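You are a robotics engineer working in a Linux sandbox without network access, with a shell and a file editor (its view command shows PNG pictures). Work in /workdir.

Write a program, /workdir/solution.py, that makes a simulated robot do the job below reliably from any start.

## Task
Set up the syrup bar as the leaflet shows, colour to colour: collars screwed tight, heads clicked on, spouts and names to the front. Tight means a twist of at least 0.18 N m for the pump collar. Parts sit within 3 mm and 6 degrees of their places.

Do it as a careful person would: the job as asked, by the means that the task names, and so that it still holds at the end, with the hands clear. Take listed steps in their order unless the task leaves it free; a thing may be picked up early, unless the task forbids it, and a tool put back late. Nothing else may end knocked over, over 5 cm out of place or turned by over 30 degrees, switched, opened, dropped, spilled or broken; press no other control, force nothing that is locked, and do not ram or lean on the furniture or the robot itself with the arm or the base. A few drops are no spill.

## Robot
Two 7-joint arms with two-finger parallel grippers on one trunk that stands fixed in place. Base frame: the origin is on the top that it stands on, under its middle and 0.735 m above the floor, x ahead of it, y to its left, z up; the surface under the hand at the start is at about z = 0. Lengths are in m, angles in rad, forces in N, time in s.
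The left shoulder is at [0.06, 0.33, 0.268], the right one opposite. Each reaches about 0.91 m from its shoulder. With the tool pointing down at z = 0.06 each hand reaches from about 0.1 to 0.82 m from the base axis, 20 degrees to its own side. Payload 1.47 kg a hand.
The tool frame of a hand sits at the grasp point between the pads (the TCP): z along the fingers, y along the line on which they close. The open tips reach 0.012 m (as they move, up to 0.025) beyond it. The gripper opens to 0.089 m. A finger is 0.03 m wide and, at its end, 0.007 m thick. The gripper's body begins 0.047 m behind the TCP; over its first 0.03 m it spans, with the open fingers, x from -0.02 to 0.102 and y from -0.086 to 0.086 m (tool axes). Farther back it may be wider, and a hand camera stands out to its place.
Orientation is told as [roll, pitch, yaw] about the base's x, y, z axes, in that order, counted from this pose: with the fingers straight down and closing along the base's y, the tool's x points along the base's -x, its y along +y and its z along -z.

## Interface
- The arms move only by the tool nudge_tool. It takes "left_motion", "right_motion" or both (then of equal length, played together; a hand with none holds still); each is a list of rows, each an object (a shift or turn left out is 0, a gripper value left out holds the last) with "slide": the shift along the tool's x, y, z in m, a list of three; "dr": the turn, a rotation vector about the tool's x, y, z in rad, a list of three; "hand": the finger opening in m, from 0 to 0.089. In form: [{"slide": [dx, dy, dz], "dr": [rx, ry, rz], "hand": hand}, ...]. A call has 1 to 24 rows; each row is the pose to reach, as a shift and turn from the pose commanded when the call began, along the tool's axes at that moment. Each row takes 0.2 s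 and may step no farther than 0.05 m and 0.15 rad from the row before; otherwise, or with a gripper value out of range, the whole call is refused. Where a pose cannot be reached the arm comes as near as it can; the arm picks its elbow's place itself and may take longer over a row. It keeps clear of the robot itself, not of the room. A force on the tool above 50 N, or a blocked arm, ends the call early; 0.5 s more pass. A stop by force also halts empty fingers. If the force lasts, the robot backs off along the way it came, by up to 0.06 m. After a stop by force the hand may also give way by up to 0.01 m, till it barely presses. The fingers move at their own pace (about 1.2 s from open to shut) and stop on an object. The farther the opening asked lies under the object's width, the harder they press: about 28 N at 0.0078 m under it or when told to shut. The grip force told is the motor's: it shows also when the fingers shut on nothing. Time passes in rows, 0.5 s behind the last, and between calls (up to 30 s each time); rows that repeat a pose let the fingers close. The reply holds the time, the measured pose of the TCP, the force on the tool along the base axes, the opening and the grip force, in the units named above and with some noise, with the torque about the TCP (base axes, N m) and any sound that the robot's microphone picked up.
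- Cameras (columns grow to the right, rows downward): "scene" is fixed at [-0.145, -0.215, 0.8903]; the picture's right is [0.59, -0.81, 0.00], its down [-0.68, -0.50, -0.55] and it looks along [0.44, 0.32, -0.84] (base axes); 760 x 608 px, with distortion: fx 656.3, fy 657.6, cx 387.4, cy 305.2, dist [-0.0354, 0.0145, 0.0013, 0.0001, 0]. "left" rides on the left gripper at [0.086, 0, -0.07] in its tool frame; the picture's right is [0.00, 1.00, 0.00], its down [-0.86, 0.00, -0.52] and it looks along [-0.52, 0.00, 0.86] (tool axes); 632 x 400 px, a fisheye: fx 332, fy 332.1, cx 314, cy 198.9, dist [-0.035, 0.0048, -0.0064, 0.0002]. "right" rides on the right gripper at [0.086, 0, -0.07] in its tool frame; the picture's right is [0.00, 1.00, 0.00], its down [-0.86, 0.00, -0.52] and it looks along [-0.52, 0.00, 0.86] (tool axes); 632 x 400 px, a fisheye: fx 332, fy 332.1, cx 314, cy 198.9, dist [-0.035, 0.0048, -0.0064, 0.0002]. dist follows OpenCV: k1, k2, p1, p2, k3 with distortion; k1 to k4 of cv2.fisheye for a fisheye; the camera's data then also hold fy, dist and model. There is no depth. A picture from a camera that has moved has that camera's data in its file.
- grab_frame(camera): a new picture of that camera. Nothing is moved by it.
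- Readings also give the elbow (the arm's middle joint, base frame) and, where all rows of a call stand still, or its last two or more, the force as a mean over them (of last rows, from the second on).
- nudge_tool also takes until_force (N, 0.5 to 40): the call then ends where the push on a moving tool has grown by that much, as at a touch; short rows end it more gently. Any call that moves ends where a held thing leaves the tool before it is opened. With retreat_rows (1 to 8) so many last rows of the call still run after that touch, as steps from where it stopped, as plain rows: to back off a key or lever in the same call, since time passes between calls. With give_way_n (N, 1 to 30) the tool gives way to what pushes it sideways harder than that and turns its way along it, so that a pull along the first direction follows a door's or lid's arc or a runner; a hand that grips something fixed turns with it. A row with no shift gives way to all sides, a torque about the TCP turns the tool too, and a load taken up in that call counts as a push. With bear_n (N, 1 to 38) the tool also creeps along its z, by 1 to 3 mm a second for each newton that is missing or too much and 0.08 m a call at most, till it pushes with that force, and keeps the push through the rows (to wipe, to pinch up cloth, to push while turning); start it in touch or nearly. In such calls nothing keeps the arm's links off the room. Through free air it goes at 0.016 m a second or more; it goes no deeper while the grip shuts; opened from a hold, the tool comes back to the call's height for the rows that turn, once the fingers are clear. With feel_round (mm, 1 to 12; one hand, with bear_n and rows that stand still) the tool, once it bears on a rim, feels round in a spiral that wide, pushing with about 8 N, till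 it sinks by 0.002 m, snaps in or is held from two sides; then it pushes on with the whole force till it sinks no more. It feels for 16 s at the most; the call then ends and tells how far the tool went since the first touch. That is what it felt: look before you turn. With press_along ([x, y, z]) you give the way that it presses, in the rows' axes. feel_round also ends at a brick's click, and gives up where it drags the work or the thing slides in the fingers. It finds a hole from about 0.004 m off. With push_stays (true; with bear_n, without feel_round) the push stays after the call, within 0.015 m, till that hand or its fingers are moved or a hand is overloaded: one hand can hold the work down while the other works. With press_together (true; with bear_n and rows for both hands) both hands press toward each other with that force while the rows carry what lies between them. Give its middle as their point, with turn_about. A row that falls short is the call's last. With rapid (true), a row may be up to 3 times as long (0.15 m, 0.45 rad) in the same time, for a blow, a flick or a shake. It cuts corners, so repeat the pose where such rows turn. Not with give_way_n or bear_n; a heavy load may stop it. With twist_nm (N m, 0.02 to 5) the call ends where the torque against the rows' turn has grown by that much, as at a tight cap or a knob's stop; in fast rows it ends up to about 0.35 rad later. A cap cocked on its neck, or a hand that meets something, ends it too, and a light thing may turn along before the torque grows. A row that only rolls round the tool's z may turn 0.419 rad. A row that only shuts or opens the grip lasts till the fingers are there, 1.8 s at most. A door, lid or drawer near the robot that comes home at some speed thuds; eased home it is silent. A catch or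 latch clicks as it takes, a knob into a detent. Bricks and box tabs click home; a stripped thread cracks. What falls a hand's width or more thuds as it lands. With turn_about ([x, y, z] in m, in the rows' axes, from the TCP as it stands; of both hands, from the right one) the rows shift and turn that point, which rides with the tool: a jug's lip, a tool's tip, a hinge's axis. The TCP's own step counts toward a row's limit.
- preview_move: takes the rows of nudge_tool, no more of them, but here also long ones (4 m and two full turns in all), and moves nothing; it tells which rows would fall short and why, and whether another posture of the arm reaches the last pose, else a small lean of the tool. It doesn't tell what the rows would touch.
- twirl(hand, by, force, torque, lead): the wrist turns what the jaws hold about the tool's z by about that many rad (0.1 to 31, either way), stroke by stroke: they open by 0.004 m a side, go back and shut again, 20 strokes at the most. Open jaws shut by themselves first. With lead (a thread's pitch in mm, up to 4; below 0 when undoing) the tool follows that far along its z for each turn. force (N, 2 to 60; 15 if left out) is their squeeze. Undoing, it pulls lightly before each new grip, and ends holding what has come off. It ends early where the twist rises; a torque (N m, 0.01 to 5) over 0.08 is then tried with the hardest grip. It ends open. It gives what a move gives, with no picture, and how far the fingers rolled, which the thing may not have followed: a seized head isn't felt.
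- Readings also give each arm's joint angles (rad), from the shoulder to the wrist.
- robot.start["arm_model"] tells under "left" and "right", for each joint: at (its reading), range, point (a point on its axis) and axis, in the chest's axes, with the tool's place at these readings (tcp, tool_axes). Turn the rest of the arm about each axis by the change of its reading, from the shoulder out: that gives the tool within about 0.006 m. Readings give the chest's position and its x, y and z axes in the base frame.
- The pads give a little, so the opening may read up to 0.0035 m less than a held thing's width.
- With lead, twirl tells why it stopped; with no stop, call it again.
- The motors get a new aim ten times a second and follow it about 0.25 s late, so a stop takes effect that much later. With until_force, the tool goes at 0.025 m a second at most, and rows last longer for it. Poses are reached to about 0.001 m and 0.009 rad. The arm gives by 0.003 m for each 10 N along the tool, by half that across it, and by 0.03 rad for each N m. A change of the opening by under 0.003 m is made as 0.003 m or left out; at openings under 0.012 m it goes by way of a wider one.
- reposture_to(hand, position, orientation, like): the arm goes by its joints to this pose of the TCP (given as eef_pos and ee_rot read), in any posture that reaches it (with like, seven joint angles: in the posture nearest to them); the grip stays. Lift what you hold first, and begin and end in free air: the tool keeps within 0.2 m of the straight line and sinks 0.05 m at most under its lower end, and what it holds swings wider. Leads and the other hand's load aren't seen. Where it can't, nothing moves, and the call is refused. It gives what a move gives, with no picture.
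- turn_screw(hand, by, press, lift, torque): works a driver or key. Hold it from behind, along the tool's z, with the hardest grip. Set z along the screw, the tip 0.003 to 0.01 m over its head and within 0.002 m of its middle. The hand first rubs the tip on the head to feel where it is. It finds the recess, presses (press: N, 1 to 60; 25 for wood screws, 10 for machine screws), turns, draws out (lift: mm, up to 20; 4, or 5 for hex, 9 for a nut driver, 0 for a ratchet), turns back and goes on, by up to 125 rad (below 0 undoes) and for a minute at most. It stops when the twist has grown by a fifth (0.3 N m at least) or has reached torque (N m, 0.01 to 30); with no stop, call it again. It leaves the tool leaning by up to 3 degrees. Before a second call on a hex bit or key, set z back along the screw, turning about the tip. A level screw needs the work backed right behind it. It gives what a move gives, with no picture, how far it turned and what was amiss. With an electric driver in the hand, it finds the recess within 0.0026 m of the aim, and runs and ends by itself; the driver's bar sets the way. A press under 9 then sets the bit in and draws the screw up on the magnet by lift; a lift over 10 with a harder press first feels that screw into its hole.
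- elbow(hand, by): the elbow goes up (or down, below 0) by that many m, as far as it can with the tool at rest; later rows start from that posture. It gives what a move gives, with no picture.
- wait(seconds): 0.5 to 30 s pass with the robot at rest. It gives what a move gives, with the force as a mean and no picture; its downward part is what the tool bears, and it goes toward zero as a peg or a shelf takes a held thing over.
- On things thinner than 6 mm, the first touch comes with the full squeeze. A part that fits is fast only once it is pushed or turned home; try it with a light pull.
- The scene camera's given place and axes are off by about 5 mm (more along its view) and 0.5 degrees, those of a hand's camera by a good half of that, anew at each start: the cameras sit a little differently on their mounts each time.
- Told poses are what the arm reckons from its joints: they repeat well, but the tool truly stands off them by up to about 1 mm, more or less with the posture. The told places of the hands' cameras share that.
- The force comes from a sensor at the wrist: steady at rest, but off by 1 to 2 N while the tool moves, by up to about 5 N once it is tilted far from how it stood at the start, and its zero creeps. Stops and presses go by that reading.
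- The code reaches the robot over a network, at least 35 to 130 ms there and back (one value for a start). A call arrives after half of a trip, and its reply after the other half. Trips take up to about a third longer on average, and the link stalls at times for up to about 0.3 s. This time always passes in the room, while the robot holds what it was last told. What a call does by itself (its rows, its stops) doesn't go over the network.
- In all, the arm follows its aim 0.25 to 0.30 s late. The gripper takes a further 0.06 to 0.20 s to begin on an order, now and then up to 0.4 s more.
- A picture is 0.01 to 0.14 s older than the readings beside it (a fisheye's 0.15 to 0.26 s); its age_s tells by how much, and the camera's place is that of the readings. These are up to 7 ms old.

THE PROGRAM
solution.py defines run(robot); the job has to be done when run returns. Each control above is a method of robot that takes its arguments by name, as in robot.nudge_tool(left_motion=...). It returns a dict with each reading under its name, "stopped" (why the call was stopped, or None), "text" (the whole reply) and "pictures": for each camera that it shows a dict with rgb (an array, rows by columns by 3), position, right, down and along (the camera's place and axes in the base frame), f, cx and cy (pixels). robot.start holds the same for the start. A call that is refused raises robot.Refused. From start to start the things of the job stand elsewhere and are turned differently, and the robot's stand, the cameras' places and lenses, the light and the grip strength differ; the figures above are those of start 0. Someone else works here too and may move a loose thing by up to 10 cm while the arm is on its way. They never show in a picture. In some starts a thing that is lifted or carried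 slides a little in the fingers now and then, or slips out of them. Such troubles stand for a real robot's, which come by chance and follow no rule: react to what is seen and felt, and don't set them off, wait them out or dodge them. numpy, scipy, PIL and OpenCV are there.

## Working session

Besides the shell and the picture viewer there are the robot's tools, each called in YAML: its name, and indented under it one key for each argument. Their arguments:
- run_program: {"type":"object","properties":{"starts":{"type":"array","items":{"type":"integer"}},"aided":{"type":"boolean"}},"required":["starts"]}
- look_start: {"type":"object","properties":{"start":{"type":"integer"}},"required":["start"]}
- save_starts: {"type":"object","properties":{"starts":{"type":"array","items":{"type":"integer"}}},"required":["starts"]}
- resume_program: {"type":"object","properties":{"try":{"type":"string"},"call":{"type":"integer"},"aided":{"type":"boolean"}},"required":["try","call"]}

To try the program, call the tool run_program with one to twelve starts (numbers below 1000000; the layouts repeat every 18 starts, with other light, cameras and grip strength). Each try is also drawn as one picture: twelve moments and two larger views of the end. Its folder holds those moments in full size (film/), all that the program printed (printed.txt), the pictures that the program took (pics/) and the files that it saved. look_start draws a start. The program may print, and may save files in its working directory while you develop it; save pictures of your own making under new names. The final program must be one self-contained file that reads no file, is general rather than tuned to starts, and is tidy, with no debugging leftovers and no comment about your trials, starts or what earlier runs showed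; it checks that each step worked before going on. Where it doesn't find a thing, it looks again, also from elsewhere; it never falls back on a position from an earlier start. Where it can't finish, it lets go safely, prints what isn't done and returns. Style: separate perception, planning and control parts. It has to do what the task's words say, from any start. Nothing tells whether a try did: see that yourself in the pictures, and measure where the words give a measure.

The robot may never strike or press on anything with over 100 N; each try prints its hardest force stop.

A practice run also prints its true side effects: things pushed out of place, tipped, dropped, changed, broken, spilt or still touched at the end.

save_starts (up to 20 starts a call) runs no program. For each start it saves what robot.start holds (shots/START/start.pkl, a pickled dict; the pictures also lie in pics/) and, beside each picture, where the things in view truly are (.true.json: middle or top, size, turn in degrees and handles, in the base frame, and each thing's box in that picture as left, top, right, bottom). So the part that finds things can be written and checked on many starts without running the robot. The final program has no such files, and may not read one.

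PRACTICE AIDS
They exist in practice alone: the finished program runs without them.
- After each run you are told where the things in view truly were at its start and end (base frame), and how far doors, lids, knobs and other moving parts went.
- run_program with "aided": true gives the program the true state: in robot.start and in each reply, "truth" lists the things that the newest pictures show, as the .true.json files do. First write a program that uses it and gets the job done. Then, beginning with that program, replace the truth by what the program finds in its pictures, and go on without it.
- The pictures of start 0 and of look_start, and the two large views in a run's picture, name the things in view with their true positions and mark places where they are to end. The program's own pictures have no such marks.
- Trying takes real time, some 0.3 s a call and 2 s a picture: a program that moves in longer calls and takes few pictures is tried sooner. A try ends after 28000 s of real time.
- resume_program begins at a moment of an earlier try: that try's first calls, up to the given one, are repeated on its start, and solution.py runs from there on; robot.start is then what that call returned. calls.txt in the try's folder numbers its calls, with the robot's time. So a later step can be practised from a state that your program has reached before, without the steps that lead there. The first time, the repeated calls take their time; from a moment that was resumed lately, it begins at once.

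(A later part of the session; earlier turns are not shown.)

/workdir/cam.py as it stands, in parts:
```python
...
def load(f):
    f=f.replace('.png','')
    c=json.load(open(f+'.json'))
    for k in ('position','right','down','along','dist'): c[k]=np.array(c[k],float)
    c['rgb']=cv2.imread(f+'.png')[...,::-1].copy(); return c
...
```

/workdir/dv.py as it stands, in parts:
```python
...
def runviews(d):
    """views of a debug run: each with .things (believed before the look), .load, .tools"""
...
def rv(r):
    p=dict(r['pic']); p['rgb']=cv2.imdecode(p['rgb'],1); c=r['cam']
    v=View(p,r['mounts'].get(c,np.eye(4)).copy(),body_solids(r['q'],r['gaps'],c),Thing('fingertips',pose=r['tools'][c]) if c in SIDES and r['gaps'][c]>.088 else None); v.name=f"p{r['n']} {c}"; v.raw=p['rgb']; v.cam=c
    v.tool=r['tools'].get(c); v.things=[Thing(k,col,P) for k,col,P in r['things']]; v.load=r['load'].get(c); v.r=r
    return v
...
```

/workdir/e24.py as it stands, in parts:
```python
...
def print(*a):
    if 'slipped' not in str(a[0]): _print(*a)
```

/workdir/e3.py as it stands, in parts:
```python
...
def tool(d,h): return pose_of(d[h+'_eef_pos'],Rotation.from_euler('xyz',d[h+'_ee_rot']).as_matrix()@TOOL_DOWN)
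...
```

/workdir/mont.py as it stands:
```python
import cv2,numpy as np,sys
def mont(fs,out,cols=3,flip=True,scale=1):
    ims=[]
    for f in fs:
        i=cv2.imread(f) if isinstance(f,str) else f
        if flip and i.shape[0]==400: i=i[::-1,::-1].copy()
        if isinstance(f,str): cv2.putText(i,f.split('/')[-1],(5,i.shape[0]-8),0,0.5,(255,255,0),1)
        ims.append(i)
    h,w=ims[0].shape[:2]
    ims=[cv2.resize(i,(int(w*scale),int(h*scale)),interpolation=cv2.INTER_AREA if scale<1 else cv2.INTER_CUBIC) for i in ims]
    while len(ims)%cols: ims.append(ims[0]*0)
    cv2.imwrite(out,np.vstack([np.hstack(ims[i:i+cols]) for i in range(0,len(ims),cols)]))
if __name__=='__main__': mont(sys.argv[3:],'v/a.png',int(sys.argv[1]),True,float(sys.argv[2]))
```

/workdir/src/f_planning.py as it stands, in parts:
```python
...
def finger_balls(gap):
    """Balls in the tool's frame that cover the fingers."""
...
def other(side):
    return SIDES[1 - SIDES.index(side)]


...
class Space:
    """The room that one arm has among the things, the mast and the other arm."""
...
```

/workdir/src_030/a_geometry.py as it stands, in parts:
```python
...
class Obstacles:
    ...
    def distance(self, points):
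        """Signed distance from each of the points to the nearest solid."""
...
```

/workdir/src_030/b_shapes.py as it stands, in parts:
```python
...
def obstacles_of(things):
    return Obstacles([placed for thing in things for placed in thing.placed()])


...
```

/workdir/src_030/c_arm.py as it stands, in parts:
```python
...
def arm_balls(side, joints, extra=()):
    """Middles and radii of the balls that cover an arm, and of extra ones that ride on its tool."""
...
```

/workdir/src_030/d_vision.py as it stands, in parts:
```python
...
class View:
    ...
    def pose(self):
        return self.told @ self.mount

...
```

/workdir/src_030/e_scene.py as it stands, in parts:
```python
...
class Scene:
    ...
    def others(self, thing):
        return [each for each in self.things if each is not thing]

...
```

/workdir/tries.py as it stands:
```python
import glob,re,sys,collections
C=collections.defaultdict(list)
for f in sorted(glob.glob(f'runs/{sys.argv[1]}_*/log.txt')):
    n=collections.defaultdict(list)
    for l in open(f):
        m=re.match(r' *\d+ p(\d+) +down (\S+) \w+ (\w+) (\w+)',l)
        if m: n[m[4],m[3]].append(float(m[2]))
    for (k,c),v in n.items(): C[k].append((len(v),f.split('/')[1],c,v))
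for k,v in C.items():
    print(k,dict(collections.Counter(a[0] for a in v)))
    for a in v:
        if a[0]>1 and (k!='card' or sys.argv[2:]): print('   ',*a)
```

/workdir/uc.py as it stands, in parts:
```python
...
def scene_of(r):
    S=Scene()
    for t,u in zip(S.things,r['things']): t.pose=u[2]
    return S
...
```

View /workdir/v/a.png

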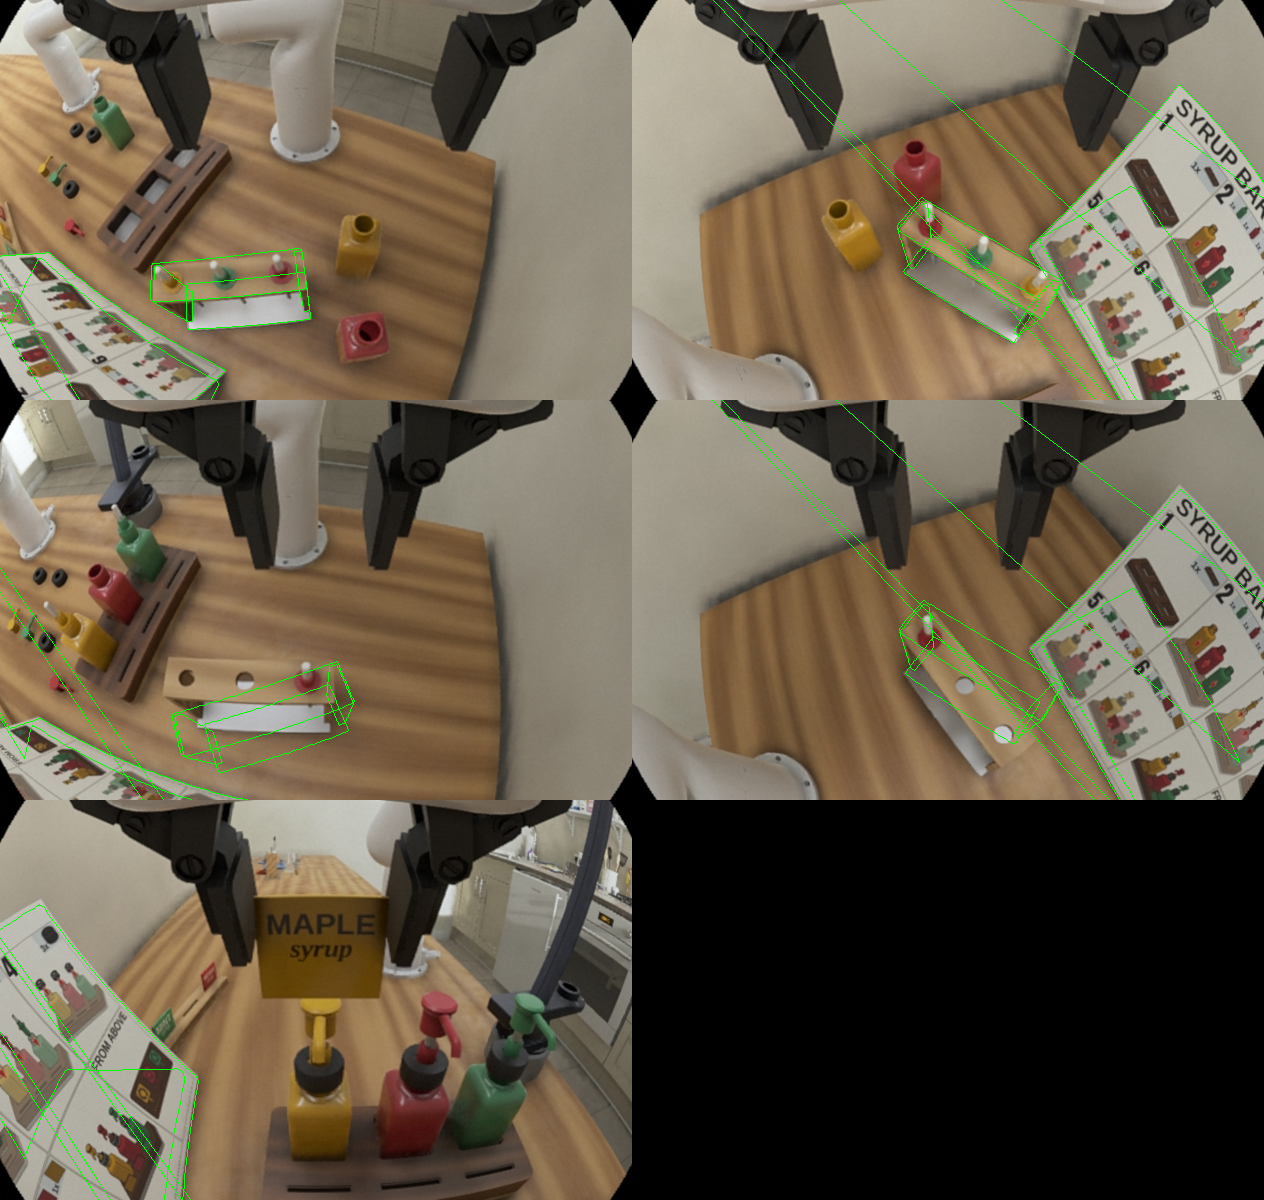

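```bash
cd /workdir; cat src/d_vision.py
```

```text
# ======================================================================================
# Perception: pictures, outlines of models in them, fits and searches
# ======================================================================================

def ramp(values, low, high):
    return np.clip((values - low) / (high - low), 0, 1)


# How much a pixel looks like a paint, from its logarithmic red/green, green/blue and brightness
# relative to the wood of the table.
PAINTS = {
    'red': lambda rg, gb, light: ramp(rg - 0.25 * np.maximum(gb, 0), 0.12, 0.28),
    'green': lambda rg, gb, light: ramp(np.minimum(0.75 * gb, 0) - rg, 0.14, 0.32),
    'yellow': lambda rg, gb, light: np.interp(
        gb - 1.5 * np.maximum(np.abs(rg) - 0.17, 0), (-0.2, 0.1, 0.3), (-0.6, 0, 1)),
    'black': lambda rg, gb, light: np.maximum(
        ramp(-gb, 0.14, 0.28) * ramp(-light, -0.2, 0.15) * ramp(-rg, -0.05, 0.08),
        ramp(-light, 0.65, 1.15) * ramp(-np.abs(rg + 0.08), -0.3, -0.2)),
    'white': lambda rg, gb, light: ramp(-gb, 0.1, 0.22) * ramp(light, -0.6, -0.3) * ramp(-np.abs(rg + 0.2), -0.3, -0.2),
    'wood': lambda rg, gb, light: ramp(-np.hypot(1.5 * rg, gb), -0.25, -0.12),
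    'walnut': lambda rg, gb, light: 2.5 * np.clip(0.5 * rg - light, -0.5, 1.2),
    'shade': lambda rg, gb, light: -2.5 * light,
    'any': lambda rg, gb, light: 0 * light,
}
CELL = 0.004
TABLE_GRID = np.stack(np.meshgrid(np.arange(240) * CELL - 0.1, np.arange(384) * CELL - 0.56, indexing='ij'), -1)
MOUNT_SLACK = (0.004, 0.004, 0.004, 0.01, 0.01, 0.01)
EDGES_PER_VIEW = 25      # more edge points of one thing in one view than this tell nothing new
SHOWN_ABOVE = {'card': HOLDER_TOP + 0.001, 'pump': RACK_TOP - 0.001}      # where they stand upright


class View:
    """A picture, its camera, and the parts of the robot that may hide things in it."""

    def __init__(self, picture, mount, robot_solids, fingertips=None):
        self.told = pose_of(picture['position'],
                            Rotation.from_matrix(np.column_stack(
                                [picture['right'], picture['down'], picture['along']])).as_matrix())
        self.mount, self.robot_solids, self.fingertips = mount, robot_solids, fingertips
        self.fisheye = picture.get('model') == 'fisheye'
        self.focal = np.array([picture['f'], picture.get('fy', picture['f'])])
        self.centre = np.array([picture['cx'], picture['cy']])
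        self.dist = np.array(picture.get('dist', np.zeros(5)), float)
        self.rgb = cv2.GaussianBlur(np.asarray(picture['rgb'], np.float32), (0, 0), 0.7)
        self.size = np.array(self.rgb.shape[1::-1])
        logs = np.log(self.rgb + 8)
        tones = np.dstack([logs[..., 0] - logs[..., 1], logs[..., 1] - logs[..., 2], logs[..., 1]])
        self.tones = tones - self.wood_tone(tones[::3, ::3].reshape(-1, 3))
        self.maps = {}

    @staticmethod
    def wood_tone(tones):
        wood = np.array([0.26, 0.37, 4.75], np.float32)
        for width in (0.16, 0.12, 0.1):
            near = tones[(length(tones[:, :2] - wood[:2]) < width) & (tones[:, 2] > 4.0)]
            if len(near) > 300:
                wood = np.median(near, axis=0)
        return wood

    @property
    def pose(self):
        return self.told @ self.mount

    def paint(self, name):
        if name not in self.maps:
            self.maps[name] = PAINTS[name](*np.moveaxis(self.tones, 2, 0)).astype(np.float32)
        return self.maps[name]

    def project(self, points):
        """Pixels of points; those behind or far beside the camera land well outside the picture."""
        pose, k = self.pose, self.dist
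        local = (points - pose[:3, 3]) @ pose[:3, :3]
        radius = length(local[..., :2])[..., None] + 1e-12
        angle = np.arctan2(radius, local[..., 2:])
        if self.fisheye:
            t = angle ** 2
            flat = local[..., :2] / radius * angle * (1 + t * (k[0] + t * (k[1] + t * (k[2] + t * k[3]))))
        else:
            flat = local[..., :2] / radius * np.tan(np.minimum(angle, 1.0))
            t = (flat ** 2).sum(-1, keepdims=True)
            flat = (flat * (1 + t * (k[0] + t * (k[1] + t * k[4])) + 2 * (flat @ k[[3, 2]])[..., None])
                    + t * k[[3, 2]])
        return self.centre + self.focal * np.where(angle < 1.05, flat, 3.0)

    def shows(self, pixels):
        return np.all((pixels > 3) & (pixels < self.size - 4), axis=-1)

    def sample(self, image, pixels):
        """Values of an image at a two-dimensional array of pixels."""
        return cv2.remap(image, pixels.astype(np.float32), None, cv2.INTER_LINEAR, borderMode=cv2.BORDER_REPLICATE)


class Outline:
    """The points of a thing's silhouette that should show as edges in a view."""

    def __init__(self, thing, pose, view, scenery, spacing=3.0):
        eye, above = view.pose[:3, 3], SHOWN_ABOVE.get(thing.kind, -1) if tilt_of(pose) < 0.5 else -1
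        traces = {k: self.trace(carry(pose, solid.corners), eye, spacing / view.focal[0], solid.least_points)
                  for k, solid in enumerate(thing.solids) if solid.paint}
        points, outward = (np.vstack(part) for part in zip(*traces.values()))
        source = np.concatenate([[k] * len(trace[0]) for k, trace in traces.items()])
        paints = np.array([str(solid.paint) for solid in thing.solids])[source]
        outward *= length(points - eye)[:, None] / view.focal[0]
        own = Obstacles([(solid, pose) for solid in thing.solids])
        free = self.unhidden(own, eye, points + 1.5 * outward, paints, source) & (points[:, 2] > above)
        self.whole = max(free.sum(), 1)
        free &= view.shows(view.project(points))
        for step in (0.0, 3.0, -3.0):
            free[free] = self.unhidden(scenery, eye, (points + step * outward)[free], paints[free])
        self.view, self.points, self.paints = view, points[free], paints[free]
        self.close = ramp(-length(self.points - eye), -0.25, -0.19)      # from near by, an edge of any colour tells
        self.pixels = view.project(self.points)
        self.slopes = np.stack([view.project(self.points + 1e-4 * axis) - self.pixels
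                                for axis in np.eye(3)], -1) / 1e-4
        tangents = np.einsum('nij,nj->ni', self.slopes, np.cross(self.points - eye, outward[free]))
        self.normals = unit(tangents[:, ::-1] * [1, -1])

    @staticmethod
    def trace(corners, eye, spacing, least):
        """Points round a convex body as seen from the eye, and the way out from it at each."""
        ahead = unit(corners.mean(0) - eye)
        across = unit(np.cross(ahead, [0.1, 0.9, 0.4]))
        local = (corners - eye) @ np.column_stack([across, np.cross(ahead, across), ahead])
        flat = local[:, :2] / np.maximum(local[:, 2:], 0.01)
        ring = corners[cv2.convexHull(flat.astype(np.float32), returnPoints=False)[:, 0]]
        ring = np.vstack([ring, ring[:1]])
        rays = unit(ring - eye)
        run = np.concatenate([[0], np.cumsum(length(np.diff(rays, axis=0)))])
        count = int(np.clip(run[-1] / spacing, least, 150))
        marks = (np.arange(count) + 0.5) * run[-1] / count
        side = np.searchsorted(run, marks) - 1
        points = np.column_stack([np.interp(marks, run, ring[:, i]) for i in range(3)])
        return points, unit(np.cross(rays[side + 1], rays[side]))

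    @staticmethod
    def unhidden(obstacles, eye, points, paints, source=None):
        """Nothing stands before the points, and what lies behind them has another paint."""
        if not obstacles.solids:
            return np.ones(len(points), bool)
        entry = obstacles.entries(eye, points)
        if source is not None:
            entry[np.arange(len(points)), source] = np.inf
        first = entry.min(1)
        behind = np.array([str(solid.paint) for solid in obstacles.solids])[entry.argmin(1)]
        alike = (behind == paints) | (behind == 'finger') & (paints == 'black')
        return np.isinf(first) | ((1 - first) * length(points - eye) < 0.004) & ~alike

    def contrast(self, pixels, width=2.0):
        """How much more each point's paint shows inside than outside; pixels is (points, tries, 2)."""
        result = np.zeros(pixels.shape[:2])
        for name in set(self.paints):
            mine, image = self.paints == name, self.view.paint(name)
            step = width * self.normals[mine, None]
            result[mine] = self.view.sample(image, pixels[mine] - step) - self.view.sample(image, pixels[mine] + step)
        return np.clip(result, -0.5, 1)

    def edges(self, reach):
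        """How far out from each point its edge lies in the picture (pixels), and how clearly."""
        steps = np.arange(-reach - 1, reach + 1.25, 0.5)
        line = self.pixels[:, None] + steps[:, None] * self.normals[:, None]
        tangents = self.normals[:, None, ::-1] * [1, -1]
        colours = sum(self.view.sample(self.view.rgb, line + k * tangents) for k in (-1, 0, 1)) / 3
        change = length(colours[:, 2:] - colours[:, :-2])
        peaks = (change[:, 1:-1] >= change[:, :-2]) & (change[:, 1:-1] > change[:, 2:])
        clear = (ramp(change[:, 1:-1] / (length(colours[:, 2:-2]) + 30), 0.01, 0.07)
                 * np.maximum(self.contrast(line[:, 2:-2]), 0.4 * self.close[:, None] * (reach <= 3)) * peaks)
        best = (clear * change[:, 1:-1] ** 0.5 * np.exp(-0.5 * (steps[2:-2] / reach) ** 2)).argmax(1)
        rows = np.arange(len(best))
        before, top, after = (change[rows, best + k] for k in range(3))
        between = (after - before) / np.maximum(2 * (2 * top - before - after), 1e-6)
        return steps[best + 2] + 0.5 * np.clip(between, -0.5, 0.5), clear[rows, best]

    def effect(self, frame):
        """Pixels that the points move outward for shifts along and turns about the axes of a frame."""
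        pull = np.einsum('ni,nij->nj', self.normals, self.slopes)
        return np.hstack([pull @ frame[:3, :3], np.cross(self.points - frame[:3, 3], pull) @ frame[:3, :3]])


def scenery_for(thing, view, things):
    if thing is not None and thing is view.fingertips:
        return Obstacles([])
    return Obstacles(view.robot_solids + [placed for each in things if each is not thing for placed in each.placed()])


def adjust(movable, views, things, slack, mounts=(), reaches=(6, 4, 3, 2, 2), pivot=None):
    """Moves things, and camera mounts, until the outlines lie on the edges in the views.

    slack: how far a thing may be off along and about its own origin's base axes (six numbers).
    With a pivot, the things move as one body, along and about the axes of that pose.
    """
    bodies = [[thing] for thing in movable] if pivot is None else [movable]
    spread = np.array(list(slack) * len(bodies) + list(MOUNT_SLACK) * len(mounts)) + 1e-9
    moved = np.zeros(len(spread))
    sights = [(k, thing, view) for k, body in enumerate(bodies) for thing in body for view in views]
    sights += [(None, view.fingertips, view) for view in views if mounts and view.fingertips]
    for reach in reaches:
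        frames = [pose_of(body[0].pose[:3, 3]) if pivot is None else pivot for body in bodies]
        rows, misses, weights = [], [], []
        for k, thing, view in sights:
            outline = Outline(thing, thing.pose, view, scenery_for(thing, view, things))
            if len(outline.points) < 8:
                continue
            row = np.zeros((len(outline.points), len(spread)))
            if k is not None:
                row[:, 6 * k:6 * k + 6] = outline.effect(frames[k])
            for m, mount in enumerate(mounts, len(bodies)):
                if view.mount is mount:
                    row[:, 6 * m:6 * m + 6] = -outline.effect(view.pose)
            miss, clear = outline.edges(reach)
            rows.append(row * spread)
            misses.append(miss)
            weights.append(clear * min(1.0, EDGES_PER_VIEW / len(miss)))
        if not rows:
            return
        rows, misses, weights = np.vstack(rows), np.concatenate(misses), np.concatenate(weights)
        step = np.zeros(len(spread))
        for scale in np.geomspace(reach, reach / 4, 5):
            weighted = rows.T * weights / (1 + ((misses - rows @ step) / scale) ** 2) ** 2
            step = np.linalg.solve(weighted @ rows + np.eye(len(step)), weighted @ misses - moved)
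        moved += step
        changes = [pose_of(*np.split(part, 2)) for part in (step * spread).reshape(-1, 6)]
        for body, frame, change in zip(bodies, frames, changes):
            for thing in body:
                thing.pose = frame @ change @ inverse(frame) @ thing.pose
        for mount, change in zip(mounts, changes[len(bodies):]):
            mount[:] = mount @ change


def support(thing, views, things):
    """The share of a thing's outline that shows as it should, and how many whole outlines were in view."""
    shown = seen = 0.0
    for view in views:
        outline = Outline(thing, thing.pose, view, scenery_for(thing, view, things))
        if len(outline.points):
            shown += outline.edges(2)[1].sum() / outline.whole
            seen += len(outline.points) / outline.whole
    return shown / max(seen, 1e-6), seen


def pattern(thing, pose, views, things):
    """How much the brightness varies over a thing's mark if it has this pose; midway if no view shows the mark."""
    mark, spreads = MARKS[thing.kind], []
    points = carry(pose, mark.points)
    for view in views:
        eye, pixels = view.pose[:3, 3], view.project(points)
        entries = scenery_for(thing, view, things).entries(eye, points.reshape(-1, 3))
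        seen = view.shows(pixels) & np.all(entries > 0.98, axis=1).reshape(points.shape[:2])
        if seen.mean() > 0.6 and unit(eye - points.mean((0, 1))) @ pose[:3, :3] @ mark.normal > 0.3:
            light = np.log(view.sample(view.rgb, pixels).mean(2) + 8)
            spreads.append(np.ptp(np.percentile((light - cv2.blur(light, (7, 1)))[seen], (12, 88))))
    return np.median(spreads or [mark.plain])


def top_view(views, things, paint, height):
    """The paint on a level over the table, averaged over the views, and how many views see each cell.

    Cells that known things hide, or behind which they show that paint, are not seen.
    """
    points = np.dstack([TABLE_GRID, np.full(TABLE_GRID.shape[:2], height)])
    sparse = points[1::3, 1::3]
    total, count = np.zeros((2, *points.shape[:2]), np.float32)
    for view in views:
        pixels, scenery = view.project(points), scenery_for(None, view, things)
        limits = [np.inf if solid.paint == paint else 0.99 for solid in scenery.solids]
        clear = view.shows(pixels[1::3, 1::3])
        clear[clear] = np.all(scenery.entries(view.pose[:3, 3], sparse[clear]) >= limits, axis=1)
        seen = view.shows(pixels) & clear.repeat(3, 0).repeat(3, 1)
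        total += seen * np.clip(view.sample(view.paint(paint), pixels), 0, 1)
        count += seen
    return total / np.maximum(count, 1), count


def footprint_filter(solids, rest):
    """A filter for top views: positive under the solids in this rest, negative on a rim round them."""
    shapes = [carry(rest, solid.corners)[:, 1::-1] for solid in solids]
    half = int(np.abs(np.vstack(shapes)).max() / CELL) + 7
    under = np.zeros((2 * half + 1, 2 * half + 1), np.uint8)
    for corners in shapes:
        cv2.fillConvexPoly(under, cv2.convexHull(np.round(corners / CELL + half).astype(np.int32)), 1)
    rim = cv2.dilate(under, np.ones((11, 11))) - cv2.dilate(under, np.ones((3, 3)))
    return under / under.sum() - rim / rim.sum()


def guesses(thing, views, things, rests, allowed, most=5):
    """Yields poses for each spot at which the top view shows the thing's first paint in about its shape."""
    solids = [solid for solid in thing.solids if solid.paint == thing.solids[0].paint]
    paint, count = top_view(views, things, solids[0].paint, carry(rests[0], solids[0].corners)[:, 2].mean())
    paint *= count / (count + 1)
    scores = np.array([cv2.filter2D(paint, -1, footprint_filter(solids, rest)) for rest in rests]) * allowed
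    least = max(0.04, 0.3 * scores.max())
    for _ in range(most):
        _, i, j = np.unravel_index(scores.argmax(), scores.shape)
        here = scores[:, max(i - 2, 0):i + 3, max(j - 2, 0):j + 3].max((1, 2))
        if here.max() < least:
            return
        yield [shifted(rests[k], (*TABLE_GRID[i, j], 0)) for k in np.argsort(-here)[:8] if here[k] > 0.6 * here.max()]
        scores[:, length(TABLE_GRID - TABLE_GRID[i, j]) < 0.045] = 0


def blobs(thing, views, things, heights, allowed, most=4):
    """Yields the points at which the views agree on a thing's first paint that no known thing accounts for."""
    spread, scores = length(thing.solids[0].half) / 2 / CELL, []
    for height in heights:
        paint, count = top_view(views, things, thing.solids[0].paint, height)
        near, wide = (cv2.GaussianBlur(paint ** 2 * count / (count + 1), (0, 0), k * spread) for k in (1, 4))
        scores.append(near - wide)
    scores = np.array(scores) * allowed
    for _ in range(most):
        level, i, j = np.unravel_index(scores.argmax(), scores.shape)
        thing.score = scores.max()  #D
        if scores.max() < 0.04:
            return
        yield np.array([*TABLE_GRID[i, j], heights[level]])
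        scores[:, length(TABLE_GRID - TABLE_GRID[i, j]) < 0.07] = 0


def best_match(thing, views, things, poses, span=0.02, axes=np.eye(3)[:2]):
    """The pose, near one of those given, whose outline has the best contrast in the views; and its score."""
    steps = np.linspace(-span, span, 17)
    shifts = np.stack(np.meshgrid(steps, steps, indexing='ij'), -1).reshape(-1, 2) @ axes
    sceneries = [scenery_for(thing, view, things) for view in views]
    best = 0.0, None
    for pose in poses:
        total, seen = np.zeros((17, 17)), 0.0
        for view, scenery in zip(views, sceneries):
            if not view.shows(view.project(carry(pose, thing.solids[0].corners))).any():
                continue
            scale = view.focal[0] / apart(view.pose, pose)
            outline = Outline(thing, pose, view, scenery, max(3.0, span * scale / 4))
            if len(outline.points):
                pixels = outline.pixels[:, None] + (outline.slopes @ shifts.T).transpose(0, 2, 1)
                score = outline.contrast(pixels, max(2.0, span * scale / 8)).sum(0).reshape(17, 17) / outline.whole
                total += 0.8 * cv2.dilate(score, np.ones((3, 3))) + 0.2 * score
                seen += len(outline.points) / outline.whole
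        total *= 1 - 0.1 * length(shifts).reshape(17, 17) / span
        if total.max() / (seen + 0.3) > best[0]:
            best = total.max() / (seen + 0.3), shifted(pose, shifts[total.argmax()])
    return best


def find_wall(views, things, facing):
    """The pose of the wall that ends the table in about this direction, or None."""
    wood, count = top_view(views, things, 'wood', 0.0)
    known = cv2.erode((count > 0).astype(np.uint8), np.ones((5, 5))) > 0
    slope = np.dstack(np.gradient(cv2.GaussianBlur(wood, (0, 0), 1)))[known]
    best = 0.15 / CELL, None
    for angle in facing + np.radians(np.arange(-15, 15.5, 0.5)):
        normal = np.array([np.cos(angle), np.sin(angle)])
        cells = np.maximum(TABLE_GRID[known] @ normal / CELL, 0).round().astype(int)
        drop = np.convolve(np.bincount(cells, -slope @ normal), np.ones(5), 'same')
        drop[:int(0.5 / CELL)] = 0
        if drop.max() > best[0]:
            best = drop.max(), flat_pose(*(normal * drop.argmax() * CELL), angle - np.pi / 2)
    return best[1]
```

```bash
cd /workdir; grep -h "not where it was" runs/0[1-3]*/printed.txt | sed 's/.*was: //' | sed 's/\(yellow\|red\|green\) //g' | sort | uniq -c | sort -rn | head -20; grep -l "dragged.*rack" runs/0[2-3]*/log.txt | tr '\n' ' '; python3 -c "
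import json,glob
d=json.load(open(glob.glob('shots/0/pics/*scene.true.json')[0]))
d=d if isinstance(d,list) else d.get('things',d)
print([o['name'] for o in d])"; cat dev.py | head -40
```

```text
     16 collar
     11 head
      9 pump
      5 caddy
      4 card
      1 pump, bottle
runs/023_start151/log.txt runs/023_start169/log.txt runs/028_start182/log.txt runs/028_start185/log.txt runs/028_start187/log.txt runs/028_start190/log.txt runs/028_start191/log.txt runs/037_start56/log.txt ['syrup caddy', 'yellow syrup bottle', 'yellow syrup pump', 'yellow name card', 'red syrup bottle', 'red syrup pump', 'red name card', 'green syrup bottle', 'green syrup pump', 'green name card', 'pump collar', 'yellow pump head', 'pump collar', 'red pump head', 'pump collar', 'green pump head']
import glob,json,pickle,sys,time
from mont import mont
def lib(*names):
    class N:
        def __getattr__(s,k): return lambda *a,**k:None
    g={'DBG':N()}
    for f in sorted(glob.glob('/workdir/src/*.py')):
        if not names or f.split('/')[-1][0] in names: exec(compile(open(f).read(),f,'exec'),g)
    return g
def picture(f):
    import cv2
    f=f.replace('.png',''); c=json.load(open(f+'.json')); c['rgb']=cv2.imread(f+'.png')[...,::-1].copy(); return c
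```

```bash
cd /workdir; for f in $(grep -lE "not where it was.*(pump|card)" runs/0[1-3]*/log.txt); do echo "== $f $(grep -c TOSSED $f)"; grep -E -A4 "not where it was.*(pump|card)" $f | grep -E "TROUBLE|found" | sed 's/  */ /g; s/<run_path>.Trouble: //' | cut -c1-120 | head -5;  grep -E -B1 "not where it was.*(pump|card)" $f | grep fit | sed 's/  */ /g' | cut -c1-140| head -2; done; grep -E "not where it was" runs/030*/printed.txt
```

```text
== runs/016_start16/log.txt 0
 969 p158 TROUBLE not where it was: red pump
 1040 p171 TROUBLE not where it was: red pump
 969 p158 fit red pump 0.32/1.00 [491.3 455.6 120.2] 1.9 0.0 err [ 0.3 -0.4 0.2] true -120.0 0
 1040 p171 fit red pump 0.30/1.00 [491.4 456. 120. ] 0.2 0.0 err [ 0.4 -0. -0. ] true -120.0 0
== runs/017_start16/log.txt 0
 318 p40 TROUBLE not where it was: yellow pump
 393 p51 TROUBLE not where it was: red pump
 422 p56 TROUBLE not where it was: red pump
 318 p40 fit yellow pump 0.30/1.00 [428.9 348.9 120. ] 1.5 0.0 err [-0.1 -0.1 -0. ] true -120.0 0
 393 p51 fit red pump 0.22/1.00 [491.5 456.3 120. ] 1.3 0.0 err [0.5 0.3 0. ] true -120.0 0
== runs/017_start3/log.txt 0
 260 p34 TROUBLE not where it was: red pump
 286 p38 TROUBLE not where it was: yellow pump
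 354 p48 TROUBLE not where it was: red pump
 260 p34 fit red pump 0.30/1.00 [444. 475.4 120. ] -0.6 0.0 err [-0. -0.6 -0. ] true -110.0 0
 286 p38 fit yellow pump 0.33/1.00 [401.5 359.2 120. ] 1.8 0.0 err [ 0.5 0.2 -0. ] true -110.0 0
== runs/018_start120/log.txt 0
 875 p101 TROUBLE not where it was: yellow pump, yellow bottle
 875 p101 fit yellow pump 0.12/0.43; yellow bottle 0.34/0.49 [325.8 205. 136. ] -81.1 0.0 err [ -7.2 -3. -25. ] true -111.0 3
== runs/025_start6/log.txt 9
 185 p23 TROUBLE not where it was: yellow card, red head
 185 p23 fit red head 0.00/1.00 [370.1 -5.7 0. ] -86.2 0.0 err [-38.9 31.2 0. ] true -52.0 0
== runs/026_start9/log.txt 8
 277 p34 TROUBLE not where it was: green card
 292 p36 found green card [0.81 2. ] [450.4 -84.8 5. ] 0 err [ 1.4 0.2 -0. ] true -93.0 7
 277 p34 fit yellow bottle 0.77/0.75 [397.2 4.9 0. ] 59.4 0.0 err [ 0.2 -0.1 0. ] true -120.0 0
== runs/027_start6/log.txt 5
 1843 p229 TROUBLE not where it was: red card
 1948 p243 found red card 0.74 [ 414.7 -171. 17.1] 90 err [-0.1 0.1 -0.7] true -105.0 90
 1843 p229 fit red card 0.12/1.00 [ 413.2 -171. 17.4] -104.7 89.6 err [-1.6 0.2 -0.4] true -105.0 90
== runs/037_start48/log.txt 4
 1802 p206 TROUBLE not where it was: red card
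 1824 p208 found red card [0.01 1.1 ] [ 380.4 -218.2 5. ] 0 err [-1.6 0.8 -0. ] true -93.0 7
 1842 p210 TROUBLE not where it was: yellow card
 1856 p212 found yellow card [0.04 1.1 ] [ 388.3 -138.3 5. ] 0 err [-0.7 -0.3 0. ] true -93.0 0
 1802 p206 fit red card 0.06/1.00 [ 383.7 -224.3 5. ] -93.4 0.0 err [ 1.7 -5.3 -0. ] true -93.0 7
 1842 p210 fit yellow card 0.23/1.00 [ 388.5 -142.7 5. ] -93.4 0.0 err [-0.5 -4.7 0. ] true -93.0 0
== runs/037_start49/log.txt 4
 1972 p216 TROUBLE not where it was: green card
 1986 p218 found green card [0. 0.91] [ 425.8 -118.9 5. ] 0 err [2.8 0.1 0. ] true -91.0 7
 1972 p216 fit yellow card 0.59/1.00 [397.9 -39.3 1.5] -70.3 90.0 err [-0.7 1. -0.5] true 110.0 90
== runs/037_start59/log.txt 2
 614 p80 TROUBLE not where it was: red pump
 623 p82 found red pump [0. 0.43] [340.7 390.5 120. ] 0 err [ 0.7 -0.5 -0. ] true -85.0 0
 614 p80 fit red pump 0.08/1.00 [346.9 402.6 120. ] 4.8 0.0 err [ 6.9 11.6 -0. ] true -85.0 0
runs/030_start202/printed.txt:Trouble: not where it was: yellow collar
runs/030_start203/printed.txt:Trouble: not where it was: caddy
runs/030_start205/printed.txt:Trouble: not where it was: green collar
runs/030_start206/printed.txt:Trouble: not where it was: yellow collar
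runs/030_start207/printed.txt:Trouble: not where it was: yellow head
```

```bash
cd /workdir; n=$(grep -n "did not get through" runs/037_start61/log.txt | head -1 | cut -d: -f1); ./lg 037_start61 $((n-10)) $((n+12)); echo ======; n=$(grep -n "out of sight" runs/037_start54/log.txt | head -1 | cut -d: -f1); ./lg 037_start54 $((n-14)) $((n+2)); echo ======; n=$(grep -n "out of sight" runs/037_start52/log.txt | head -1 | cut -d: -f1); ./lg 037_start52 $((n-8)) $((n+6)); python3 tries.py 037 | tail -14
```

```text
 264 p30 fit red bottle 0.72/0.80 [261.2 137.3 14. ] -4.8 0.0 err [ 0.2 -0.7 0. ] true -95.0 0
 270 p31 fit yellow bottle 0.74/0.41 [ 70. 466.8 -0. ] 41.7 0.0 err [ 2. 1.8 -0. ] true 132.0 0
 279 p32 fit yellow bottle 0.70/1.00 [ 67.9 464.9 -0. ] 41.3 0.0 err [-0.1 -0.1 -0. ] true 132.0 0
 285 p33 fit yellow bottle 0.74/0.77 [ 67.8 464.6 -0. ] 40.9 0.0 err [-0.2 -0.4 -0. ] true 132.0 0
 287 p33 took yellow bottle l [ 71.4 467.9 85.5] F [ 0.4 -0.2 0.4] gap 0.0496
 293 p33 reply None {'heard': 'thud'}
 296 p33 TOSSED yellow bottle
 296 p33 TROUBLE tossed yellow bottle
 347 p44 spot yellow bottle [0.076 0.456 0.035] 0.37
 377 p46 reply None {'left hand out of reach, approached as far as the arm can': "row 3 (row 3: the arm would meet the robot's body; short by 0.012 m and 0.0 rad)"}
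 377 p46 TROUBLE the left hand did not get through: out of reach
 427 p57 spot yellow bottle [0.076 0.456 0.035] 0.36
 456 p59 reply None {'left hand out of reach, approached as far as the arm can': "row 3 (row 3: the arm would meet the robot's body; short by 0.013 m and 0.0 rad)"}
 456 p59 TROUBLE the left hand did not get through: out of reach
 505 p70 spot yellow bottle [0.076 0.456 0.035] 0.36
 537 p72 reply None {'left hand out of reach, approached as far as the arm can': "row 3 (row 3: the arm would meet the robot's body; short by 0.012 m and 0.0 rad)"}
 537 p72 TROUBLE the left hand did not get through: out of reach
 588 p83 spot yellow bottle [0.076 0.456 0.035] 0.36
 617 p85 reply None {'left hand out of reach, approached as far as the arm can': "row 3 (row 3: the arm would meet the robot's body; short by 0.013 m and 0.0 rad)"}
 617 p85 TROUBLE the left hand did not get through: out of reach
 667 p96 spot yellow bottle [0.076 0.456 0.035] 0.36
 698 p98 reply None {'left hand out of reach, approached as far as the arm can': "row 3 (row 3: the arm would meet the robot's body; short by 0.012 m and 0.0 rad)"}
 698 p98 TROUBLE the left hand did not get through: out of reach
======
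 1118 p135 held green collar 1.00/0.00 [229.1 205.4 224.2] -70.9 0.0 err [-78.9 15.4 101.2] true -75.0 0 inh [ 94.6 -38.9 101.2]
 1118 p135 fit green pump 0.72/0.59; green bottle 0.76/0.50 [227.6 206.3 136. ] -100.3 0.0 err [-0.4 -0.7 0. ] true -45.0 0
 1121 p136 held green collar 1.00/0.00 [227.6 206.1 187.7] -70.9 0.0 err [-80.4 16.1 64.7] true -75.0 0 inh [ 87.1 -39.6 65.3]
 1121 p136 fit green pump 0.67/0.45; green bottle 0.63/0.47 [227.3 206.6 136. ] -101.1 0.0 err [-0.7 -0.4 0. ] true -45.0 0
 1122 p136 over green collar l [229.9 203.6 213.9] F [0.1 0.6 0.1] gap 0.0368
 1130 p136 down 6.4 True green collar l [231. 203.3 158.7] F [0.5 0.3 0.3] gap 0.0368
 1155 p137 fit green collar 0.67/0.93; green pump 0.72/0.59; green bottle 0.76/0.52 [228.1 205.5 129. ] -71.6 0.0 err [-79.9 15.5 6. ] true -75.0 0
 1160 p138 fit green collar 0.65/0.91; green pump 0.61/0.64; green bottle 0.79/0.54 [228. 205.3 129. ] -71.6 0.0 err [-80. 15.3 6. ] true -75.0 0
 1163 p139 fit green collar 0.72/0.92; green pump 0.45/0.66; green bottle 0.70/0.52 [228. 205.2 129. ] -71.6 0.0 err [-80. 15.2 6. ] true -75.0 0
 1165 p139 took green collar r [227.3 206. 156.1] F [ 1.4 0.9 -0.6] gap 0.0371
 1228 p139 reply the twist at the wrist rose to the torque asked for {}
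 1228 p139 twirl the twist at the wrist rose to the torque asked for 12.549 None green collar r [228.2 205.1 150.8] F [ 0.8 1.2 -1. ] gap 0.0547
 1231 p140 fit green collar 0.69/0.86 [227.9 204.6 122.3] 169.8 0.0 err [-80.1 14.6 -0.7] true -75.0 0
 1231 p140 verify [ 0. 0.5 -0.7] 0.7 green collar
 1231 p140 TROUBLE out of sight or reach: yellow collar
 1311 p151 spot yellow collar [0.024 0.068 0.005] 0.43
 1357 p153 marks yellow collar [0.27 1.34]
======
 1629 p181 down 10.7 True yellow head l [362.5 244.3 205.9] F [ 0.7 -0.6 1.2] gap 0.0256
 1635 p181 felt 6.5 yellow head l [362.3 244.3 201.7] F [-0.3 0.4 9.2] gap 0.0256
 1639 p182 fit yellow head 0.72/0.96 [361.6 244.5 172.3] -90.0 0.0 err [-1.4 0.5 -1.7] true -89.0 0
 1639 p182 verify [-0.1 -0.3 -0.7] -1.8 yellow head
 1659 p182 reply None {'heard': 'snap'}
 1659 p182 press -0.1 True yellow head l [362. 244.3 215.7] F [ 2.5 -0.6 22.9] gap 0.0
 1663 p183 fit yellow head 0.72/0.88 [362.5 244.3 167.9] -88.9 0.0 err [-0.5 -0. 0.9] true -89.0 1
 1663 p183 verify [0.1 0.5 0.9] -0.7 yellow head
 1663 p183 TROUBLE out of sight or reach: red head
 1724 p194 spot red head [ 0.372 -0.184 0.005] 0.55
 1775 p197 found red head 0.74 [ 367.8 -196.2 11.2] 82 err [-0.5 0.1 1.2] true 17.0 82
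 1775 p197 TROUBLE out of sight or reach: red head
 1835 p208 spot red head [ 0.372 -0.188 0.005] 0.55
 1880 p211 found red head 0.74 [ 367.9 -196.3 11.1] 81 err [-0.3 -0.1 1. ] true 17.0 82
 1880 p211 TROUBLE out of sight or reach: red head
bottle {1: 35}
pump {1: 33}
collar {1: 32}
head {1: 29}
card {1: 24}
```

```bash
cd /workdir; grep -E "found yellow collar|TOSSED|MOVED pump collar" runs/037_start54/log.txt | sed 's/  */ /g' | head -8; grep -E "between" -B4 runs/037_start56/log.txt | sed 's/  */ /g; s/<run_path>.Trouble: //' | cut -c1-150 | head -30; python3 uc.py 037_start52:197:red:head 037_start54:153:yellow:collar
```

```text
 238 p31 TOSSED green bottle
 646 p83 TOSSED green pump
 977 p118 MOVED pump collar [0.238, 0.072, 0.009] -> [0.065, 0.069, 0.023] 99.0 116
 980 p118 TOSSED yellow collar
 1080 p131 found yellow collar 0.63 [28.1 67.3 18. ] 180 err [-36.9 -1.7 -14. ] true 99.0 116
 1357 p153 found yellow collar 0.67 [27.9 67.4 18. ] 180 err [-37.1 -1.6 -14. ] true 99.0 116
 1467 p166 found yellow collar 0.68 [28.1 67.5 18. ] 180 err [-36.9 -1.5 -14. ] true 99.0 116
 1592 p179 found yellow collar 0.68 [28.1 67.8 18. ] 180 err [-36.9 -1.2 -14. ] true 99.0 116
 1179 p121 verify [ 0.4 1.2 -1. ] -0.8 red collar
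 1184 p122 fit red head 0.90/1.00 [331. -58.6 -0. ] -85.0 0.0 err [ 0. 1. -0.] true -85.0 0
 1193 p123 fit red head 0.79/1.00 [330.4 -58.7 0. ] -84.8 0.0 err [-0.5 0.9 0. ] true -85.0 0
 1196 p124 fit red head 0.78/1.00 [330.6 -58.9 0. ] -85.1 0.0 err [-0.4 0.7 0. ] true -85.0 0
 1196 p124 TROUBLE the red head is not between the fingers
--
 1273 p131 verify [-0.3 -0.2 2.6] -0.0 yellow head
 1284 p132 fit red head 0.87/1.00 [330.7 -58.8 0. ] -85.1 0.0 err [-0.2 0.9 0. ] true -85.0 0
 1293 p133 fit red head 0.81/1.00 [330.7 -58.9 0. ] -84.9 0.0 err [-0.2 0.7 0. ] true -85.0 0
 1296 p134 fit red head 0.79/1.00 [330.6 -59. 0. ] -84.7 0.0 err [-0.3 0.6 0. ] true -85.0 0
 1296 p134 TROUBLE the red head is not between the fingers
--
 1334 p138 found green head [0. 1.75] [ 336.3 -247.7 -0. ] 0 err [ 1.2 0. -0. ] true -71.0 0
 1342 p139 fit red head 0.99/1.00 [332.1 -59.8 0. ] -85.2 0.0 err [ 1.2 -0.1 0. ] true -85.0 0
 1352 p140 fit red head 0.87/1.00 [332.4 -59.4 -0. ] -84.8 0.0 err [ 1.4 0.2 -0. ] true -85.0 0
 1354 p141 fit red head 0.91/1.00 [332.3 -59.4 -0. ] -84.9 0.0 err [ 1.4 0.1 -0. ] true -85.0 0
 1354 p141 TROUBLE the red head is not between the fingers
```

View /workdir/v/a.png

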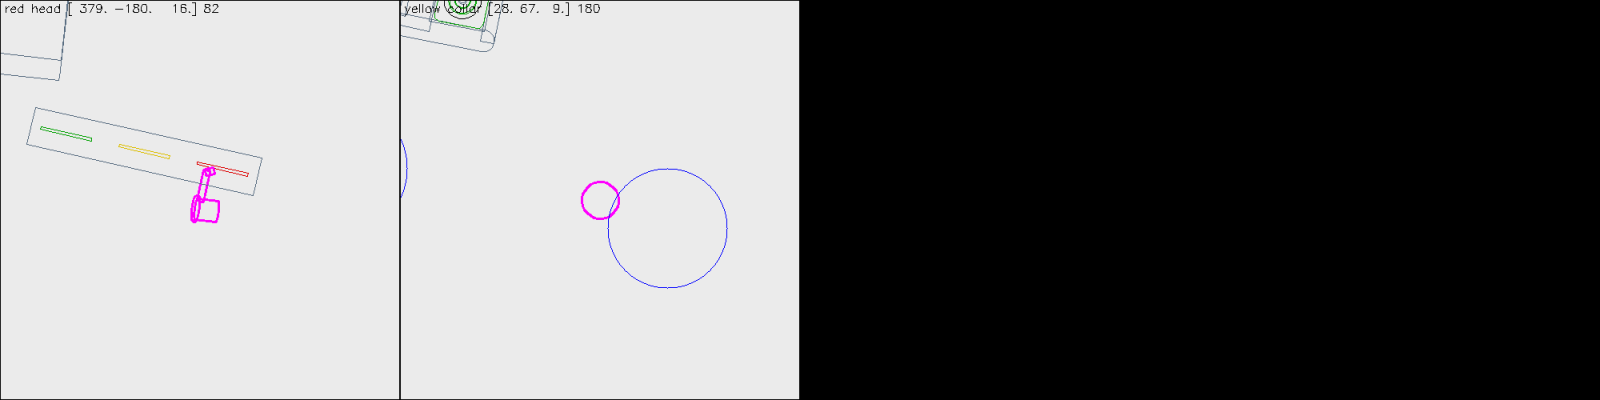

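```bash
cd /workdir; cat > x.py <<'E'
from uc import *
R={r['n']:r for r in runviews('037_start56')}
ims=[]
for n in (123,124,134,141):
    v=rv(R[n]); S=scene_of(R[n]); p=S.parts['head']['red']
    print(n,v.cam,(v.tool[:3,3]*1000).round(1),v.tool[:3,2].round(2),v.tool[:3,0].round(2),R[n]['q'][v.cam].round(2))
    sp=Space(v.cam,S.others(p),finger_balls(.045),R[n]['q'][other(v.cam)])
    m,r=arm_balls(v.cam,R[n]['q'][v.cam],finger_balls(.045))
    for t in S.others(p):
        if t.pose is not None:
            d=obstacles_of([t]).distance(m)-r
            if d.min()<.03: print('   ',t,round(d.min()*1000,1),d.argmin(),(t.pose[:3,3]*1000).round())
    ims.append(v.raw[::-1,::-1,::-1].copy())
mont(ims,'v/a.png',2,False,1)
E
python3 x.py; grep -E "red head" runs/037_start56/log.txt | sed 's/  */ /g; s/<run_path>.Trouble: //' | cut -c1-150 | sed -n 12,30p; grep -E "between" -B3 runs/037_start50/log.txt | sed 's/  */ /g; s/<run_path>.Trouble: //' | cut -c1-150 | head -8; grep -c "between" runs/0{28,30}*/printed.txt | grep -v ":0"
```

```text
123 left [330.9 -58.4  62.5] [-0.  0. -1.] [ 0.97 -0.23 -0.  ] [ 0.92  0.27  0.04  2.22 -0.02  0.65  0.74]
    caddy 21.0 48 [338.  53.   0.]
    red bottle 8.6 58 [339.  36.  14.]
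    red pump 20.3 58 [339.  36. 136.]
    red collar 13.0 58 [339.  36. 123.]
124 left [330.9 -58.9  56.7] [ 0.01 -0.   -1.  ] [ 0.97 -0.22  0.01] [ 0.92  0.28  0.04  2.23 -0.03  0.62  0.76]
    caddy 20.6 48 [338.  53.   0.]
    red bottle 6.9 58 [339.  36.  14.]
    red pump 22.2 58 [339.  36. 136.]
    red collar 13.1 58 [339.  36. 123.]
134 left [331.1 -59.4  56.5] [-0.  0. -1.] [ 0.97 -0.23 -0.  ] [ 0.92  0.29  0.04  2.22 -0.02  0.63  0.74]
    caddy 21.5 48 [338.  53.   0.]
    red bottle 7.8 58 [339.  36.  14.]
    red pump 23.2 58 [339.  36. 136.]
    red collar 14.1 58 [339.  36. 123.]
141 right [332.4 -59.5  57.6] [-0.    0.01 -1.  ] [-0.97  0.23  0.  ] [ 0.78  0.04  0.    2.56  0.01  0.53 -2.14]
    caddy 21.8 61 [338.  53.   0.]
    red bottle 9.1 69 [339.  36.  14.]
    green bottle 27.5 47 [260.  32.  14.]
    red pump 23.5 69 [339.  36. 136.]
    red collar 14.9 69 [339.  36. 123.]
    green collar 27.7 47 [260.  32. 123.]
 1354 p141 TROUBLE the red head is not between the fingers
 1366 p142 fit red head 1.00/1.00 [331.5 -59.2 -0. ] -85.3 0.0 err [ 0.6 0.5 -0. ] true -85.0 0
 1375 p143 fit red head 0.86/1.00 [331.2 -59.4 -0. ] -85.5 0.0 err [ 0.3 0.3 -0. ] true -85.0 0
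 1379 p144 fit red head 0.81/1.00 [331.2 -59.5 0. ] -85.9 0.0 err [0.2 0.4 0. ] true -85.0 0
 1381 p144 took red head r [331.1 -59.2 27.6] F [-0.7 0.3 0.3] gap 0.0256 q [ 0.7 0.1 0.1 2.6 -0. 0.4 0.4]
 1390 p144 TOSSED red head
 1390 p144 TROUBLE tossed red head
 1437 p155 spot red head [ 0.48 -0.02 0.02] 0.47
 1483 p158 found red head 0.7 [468.8 -24.8 11.2] 83 err [ 0.4 -0.3 0.1] true 132.0 83
 1577 p166 fit red head 0.90/0.89 [468.6 -25. 11.2] 128.5 83.0 err [-0.1 -0.4 0.1] true 132.0 83
 1587 p167 fit red head 0.83/0.79 [468.7 -25. 11.2] 128.5 83.0 err [-0. -0.4 0.1] true 132.0 83
 1591 p168 fit red head 0.82/0.64 [468.5 -24.9 11.2] 128.2 83.0 err [-0.1 -0.3 0.1] true 132.0 83
 1593 p168 took red head l [466.1 -30.4 29. ] F [ 0.4 -0.8 0.1] gap 0.0208 q [ 0.7 0.7 0. 1.7 -0.2 1. -2.1]
 1620 p168 TROUBLE the red head was hemmed in
 1677 p179 spot red head [0.392 0.3 0.005] 0.52
 1724 p182 found red head 0.74 [405. 300.7 11.2] 83 err [-0.6 -0.4 0.1] true -57.0 83
 1735 p183 fit red head 0.96/1.00 [405.5 300.6 11.2] -60.1 83.0 err [-0.2 -0.4 0.1] true -57.0 83
 1744 p184 fit red head 0.95/0.76 [405.5 300.6 11.2] -60.6 83.0 err [-0.4 -0.3 0.1] true -57.0 83
 1748 p185 fit red head 0.81/0.62 [405.5 300.6 11.2] -60.6 83.0 err [-0.4 -0.3 0.1] true -57.0 83
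 1497 p152 fit red head 0.93/1.00 [235.3 30.1 0. ] -174.4 0.0 err [1.8 0. 0. ] true -175.0 0
 1507 p153 fit red head 0.91/1.00 [235.1 29.5 0. ] -174.7 0.0 err [ 1.6 -0.6 0. ] true -175.0 0
 1510 p154 fit red head 0.91/1.00 [235. 29.6 0. ] -174.8 0.0 err [ 1.6 -0.5 0. ] true -175.0 0
 1510 p154 TROUBLE the red head is not between the fingers
 1526 p155 fit red head 0.80/1.00 [234.6 30.7 0. ] -175.3 0.0 err [1.3 0.6 0. ] true -175.0 0
 1535 p156 fit red head 0.63/1.00 [234.1 30.9 0. ] -175.8 0.0 err [1. 0.8 0. ] true -175.0 0
 1538 p157 fit red head 0.77/1.00 [233.8 30.9 0. ] -174.5 0.0 err [0.3 0.9 0. ] true -175.0 0
 1538 p157 TROUBLE the red head is not between the fingers
runs/028_start193/printed.txt:7
```

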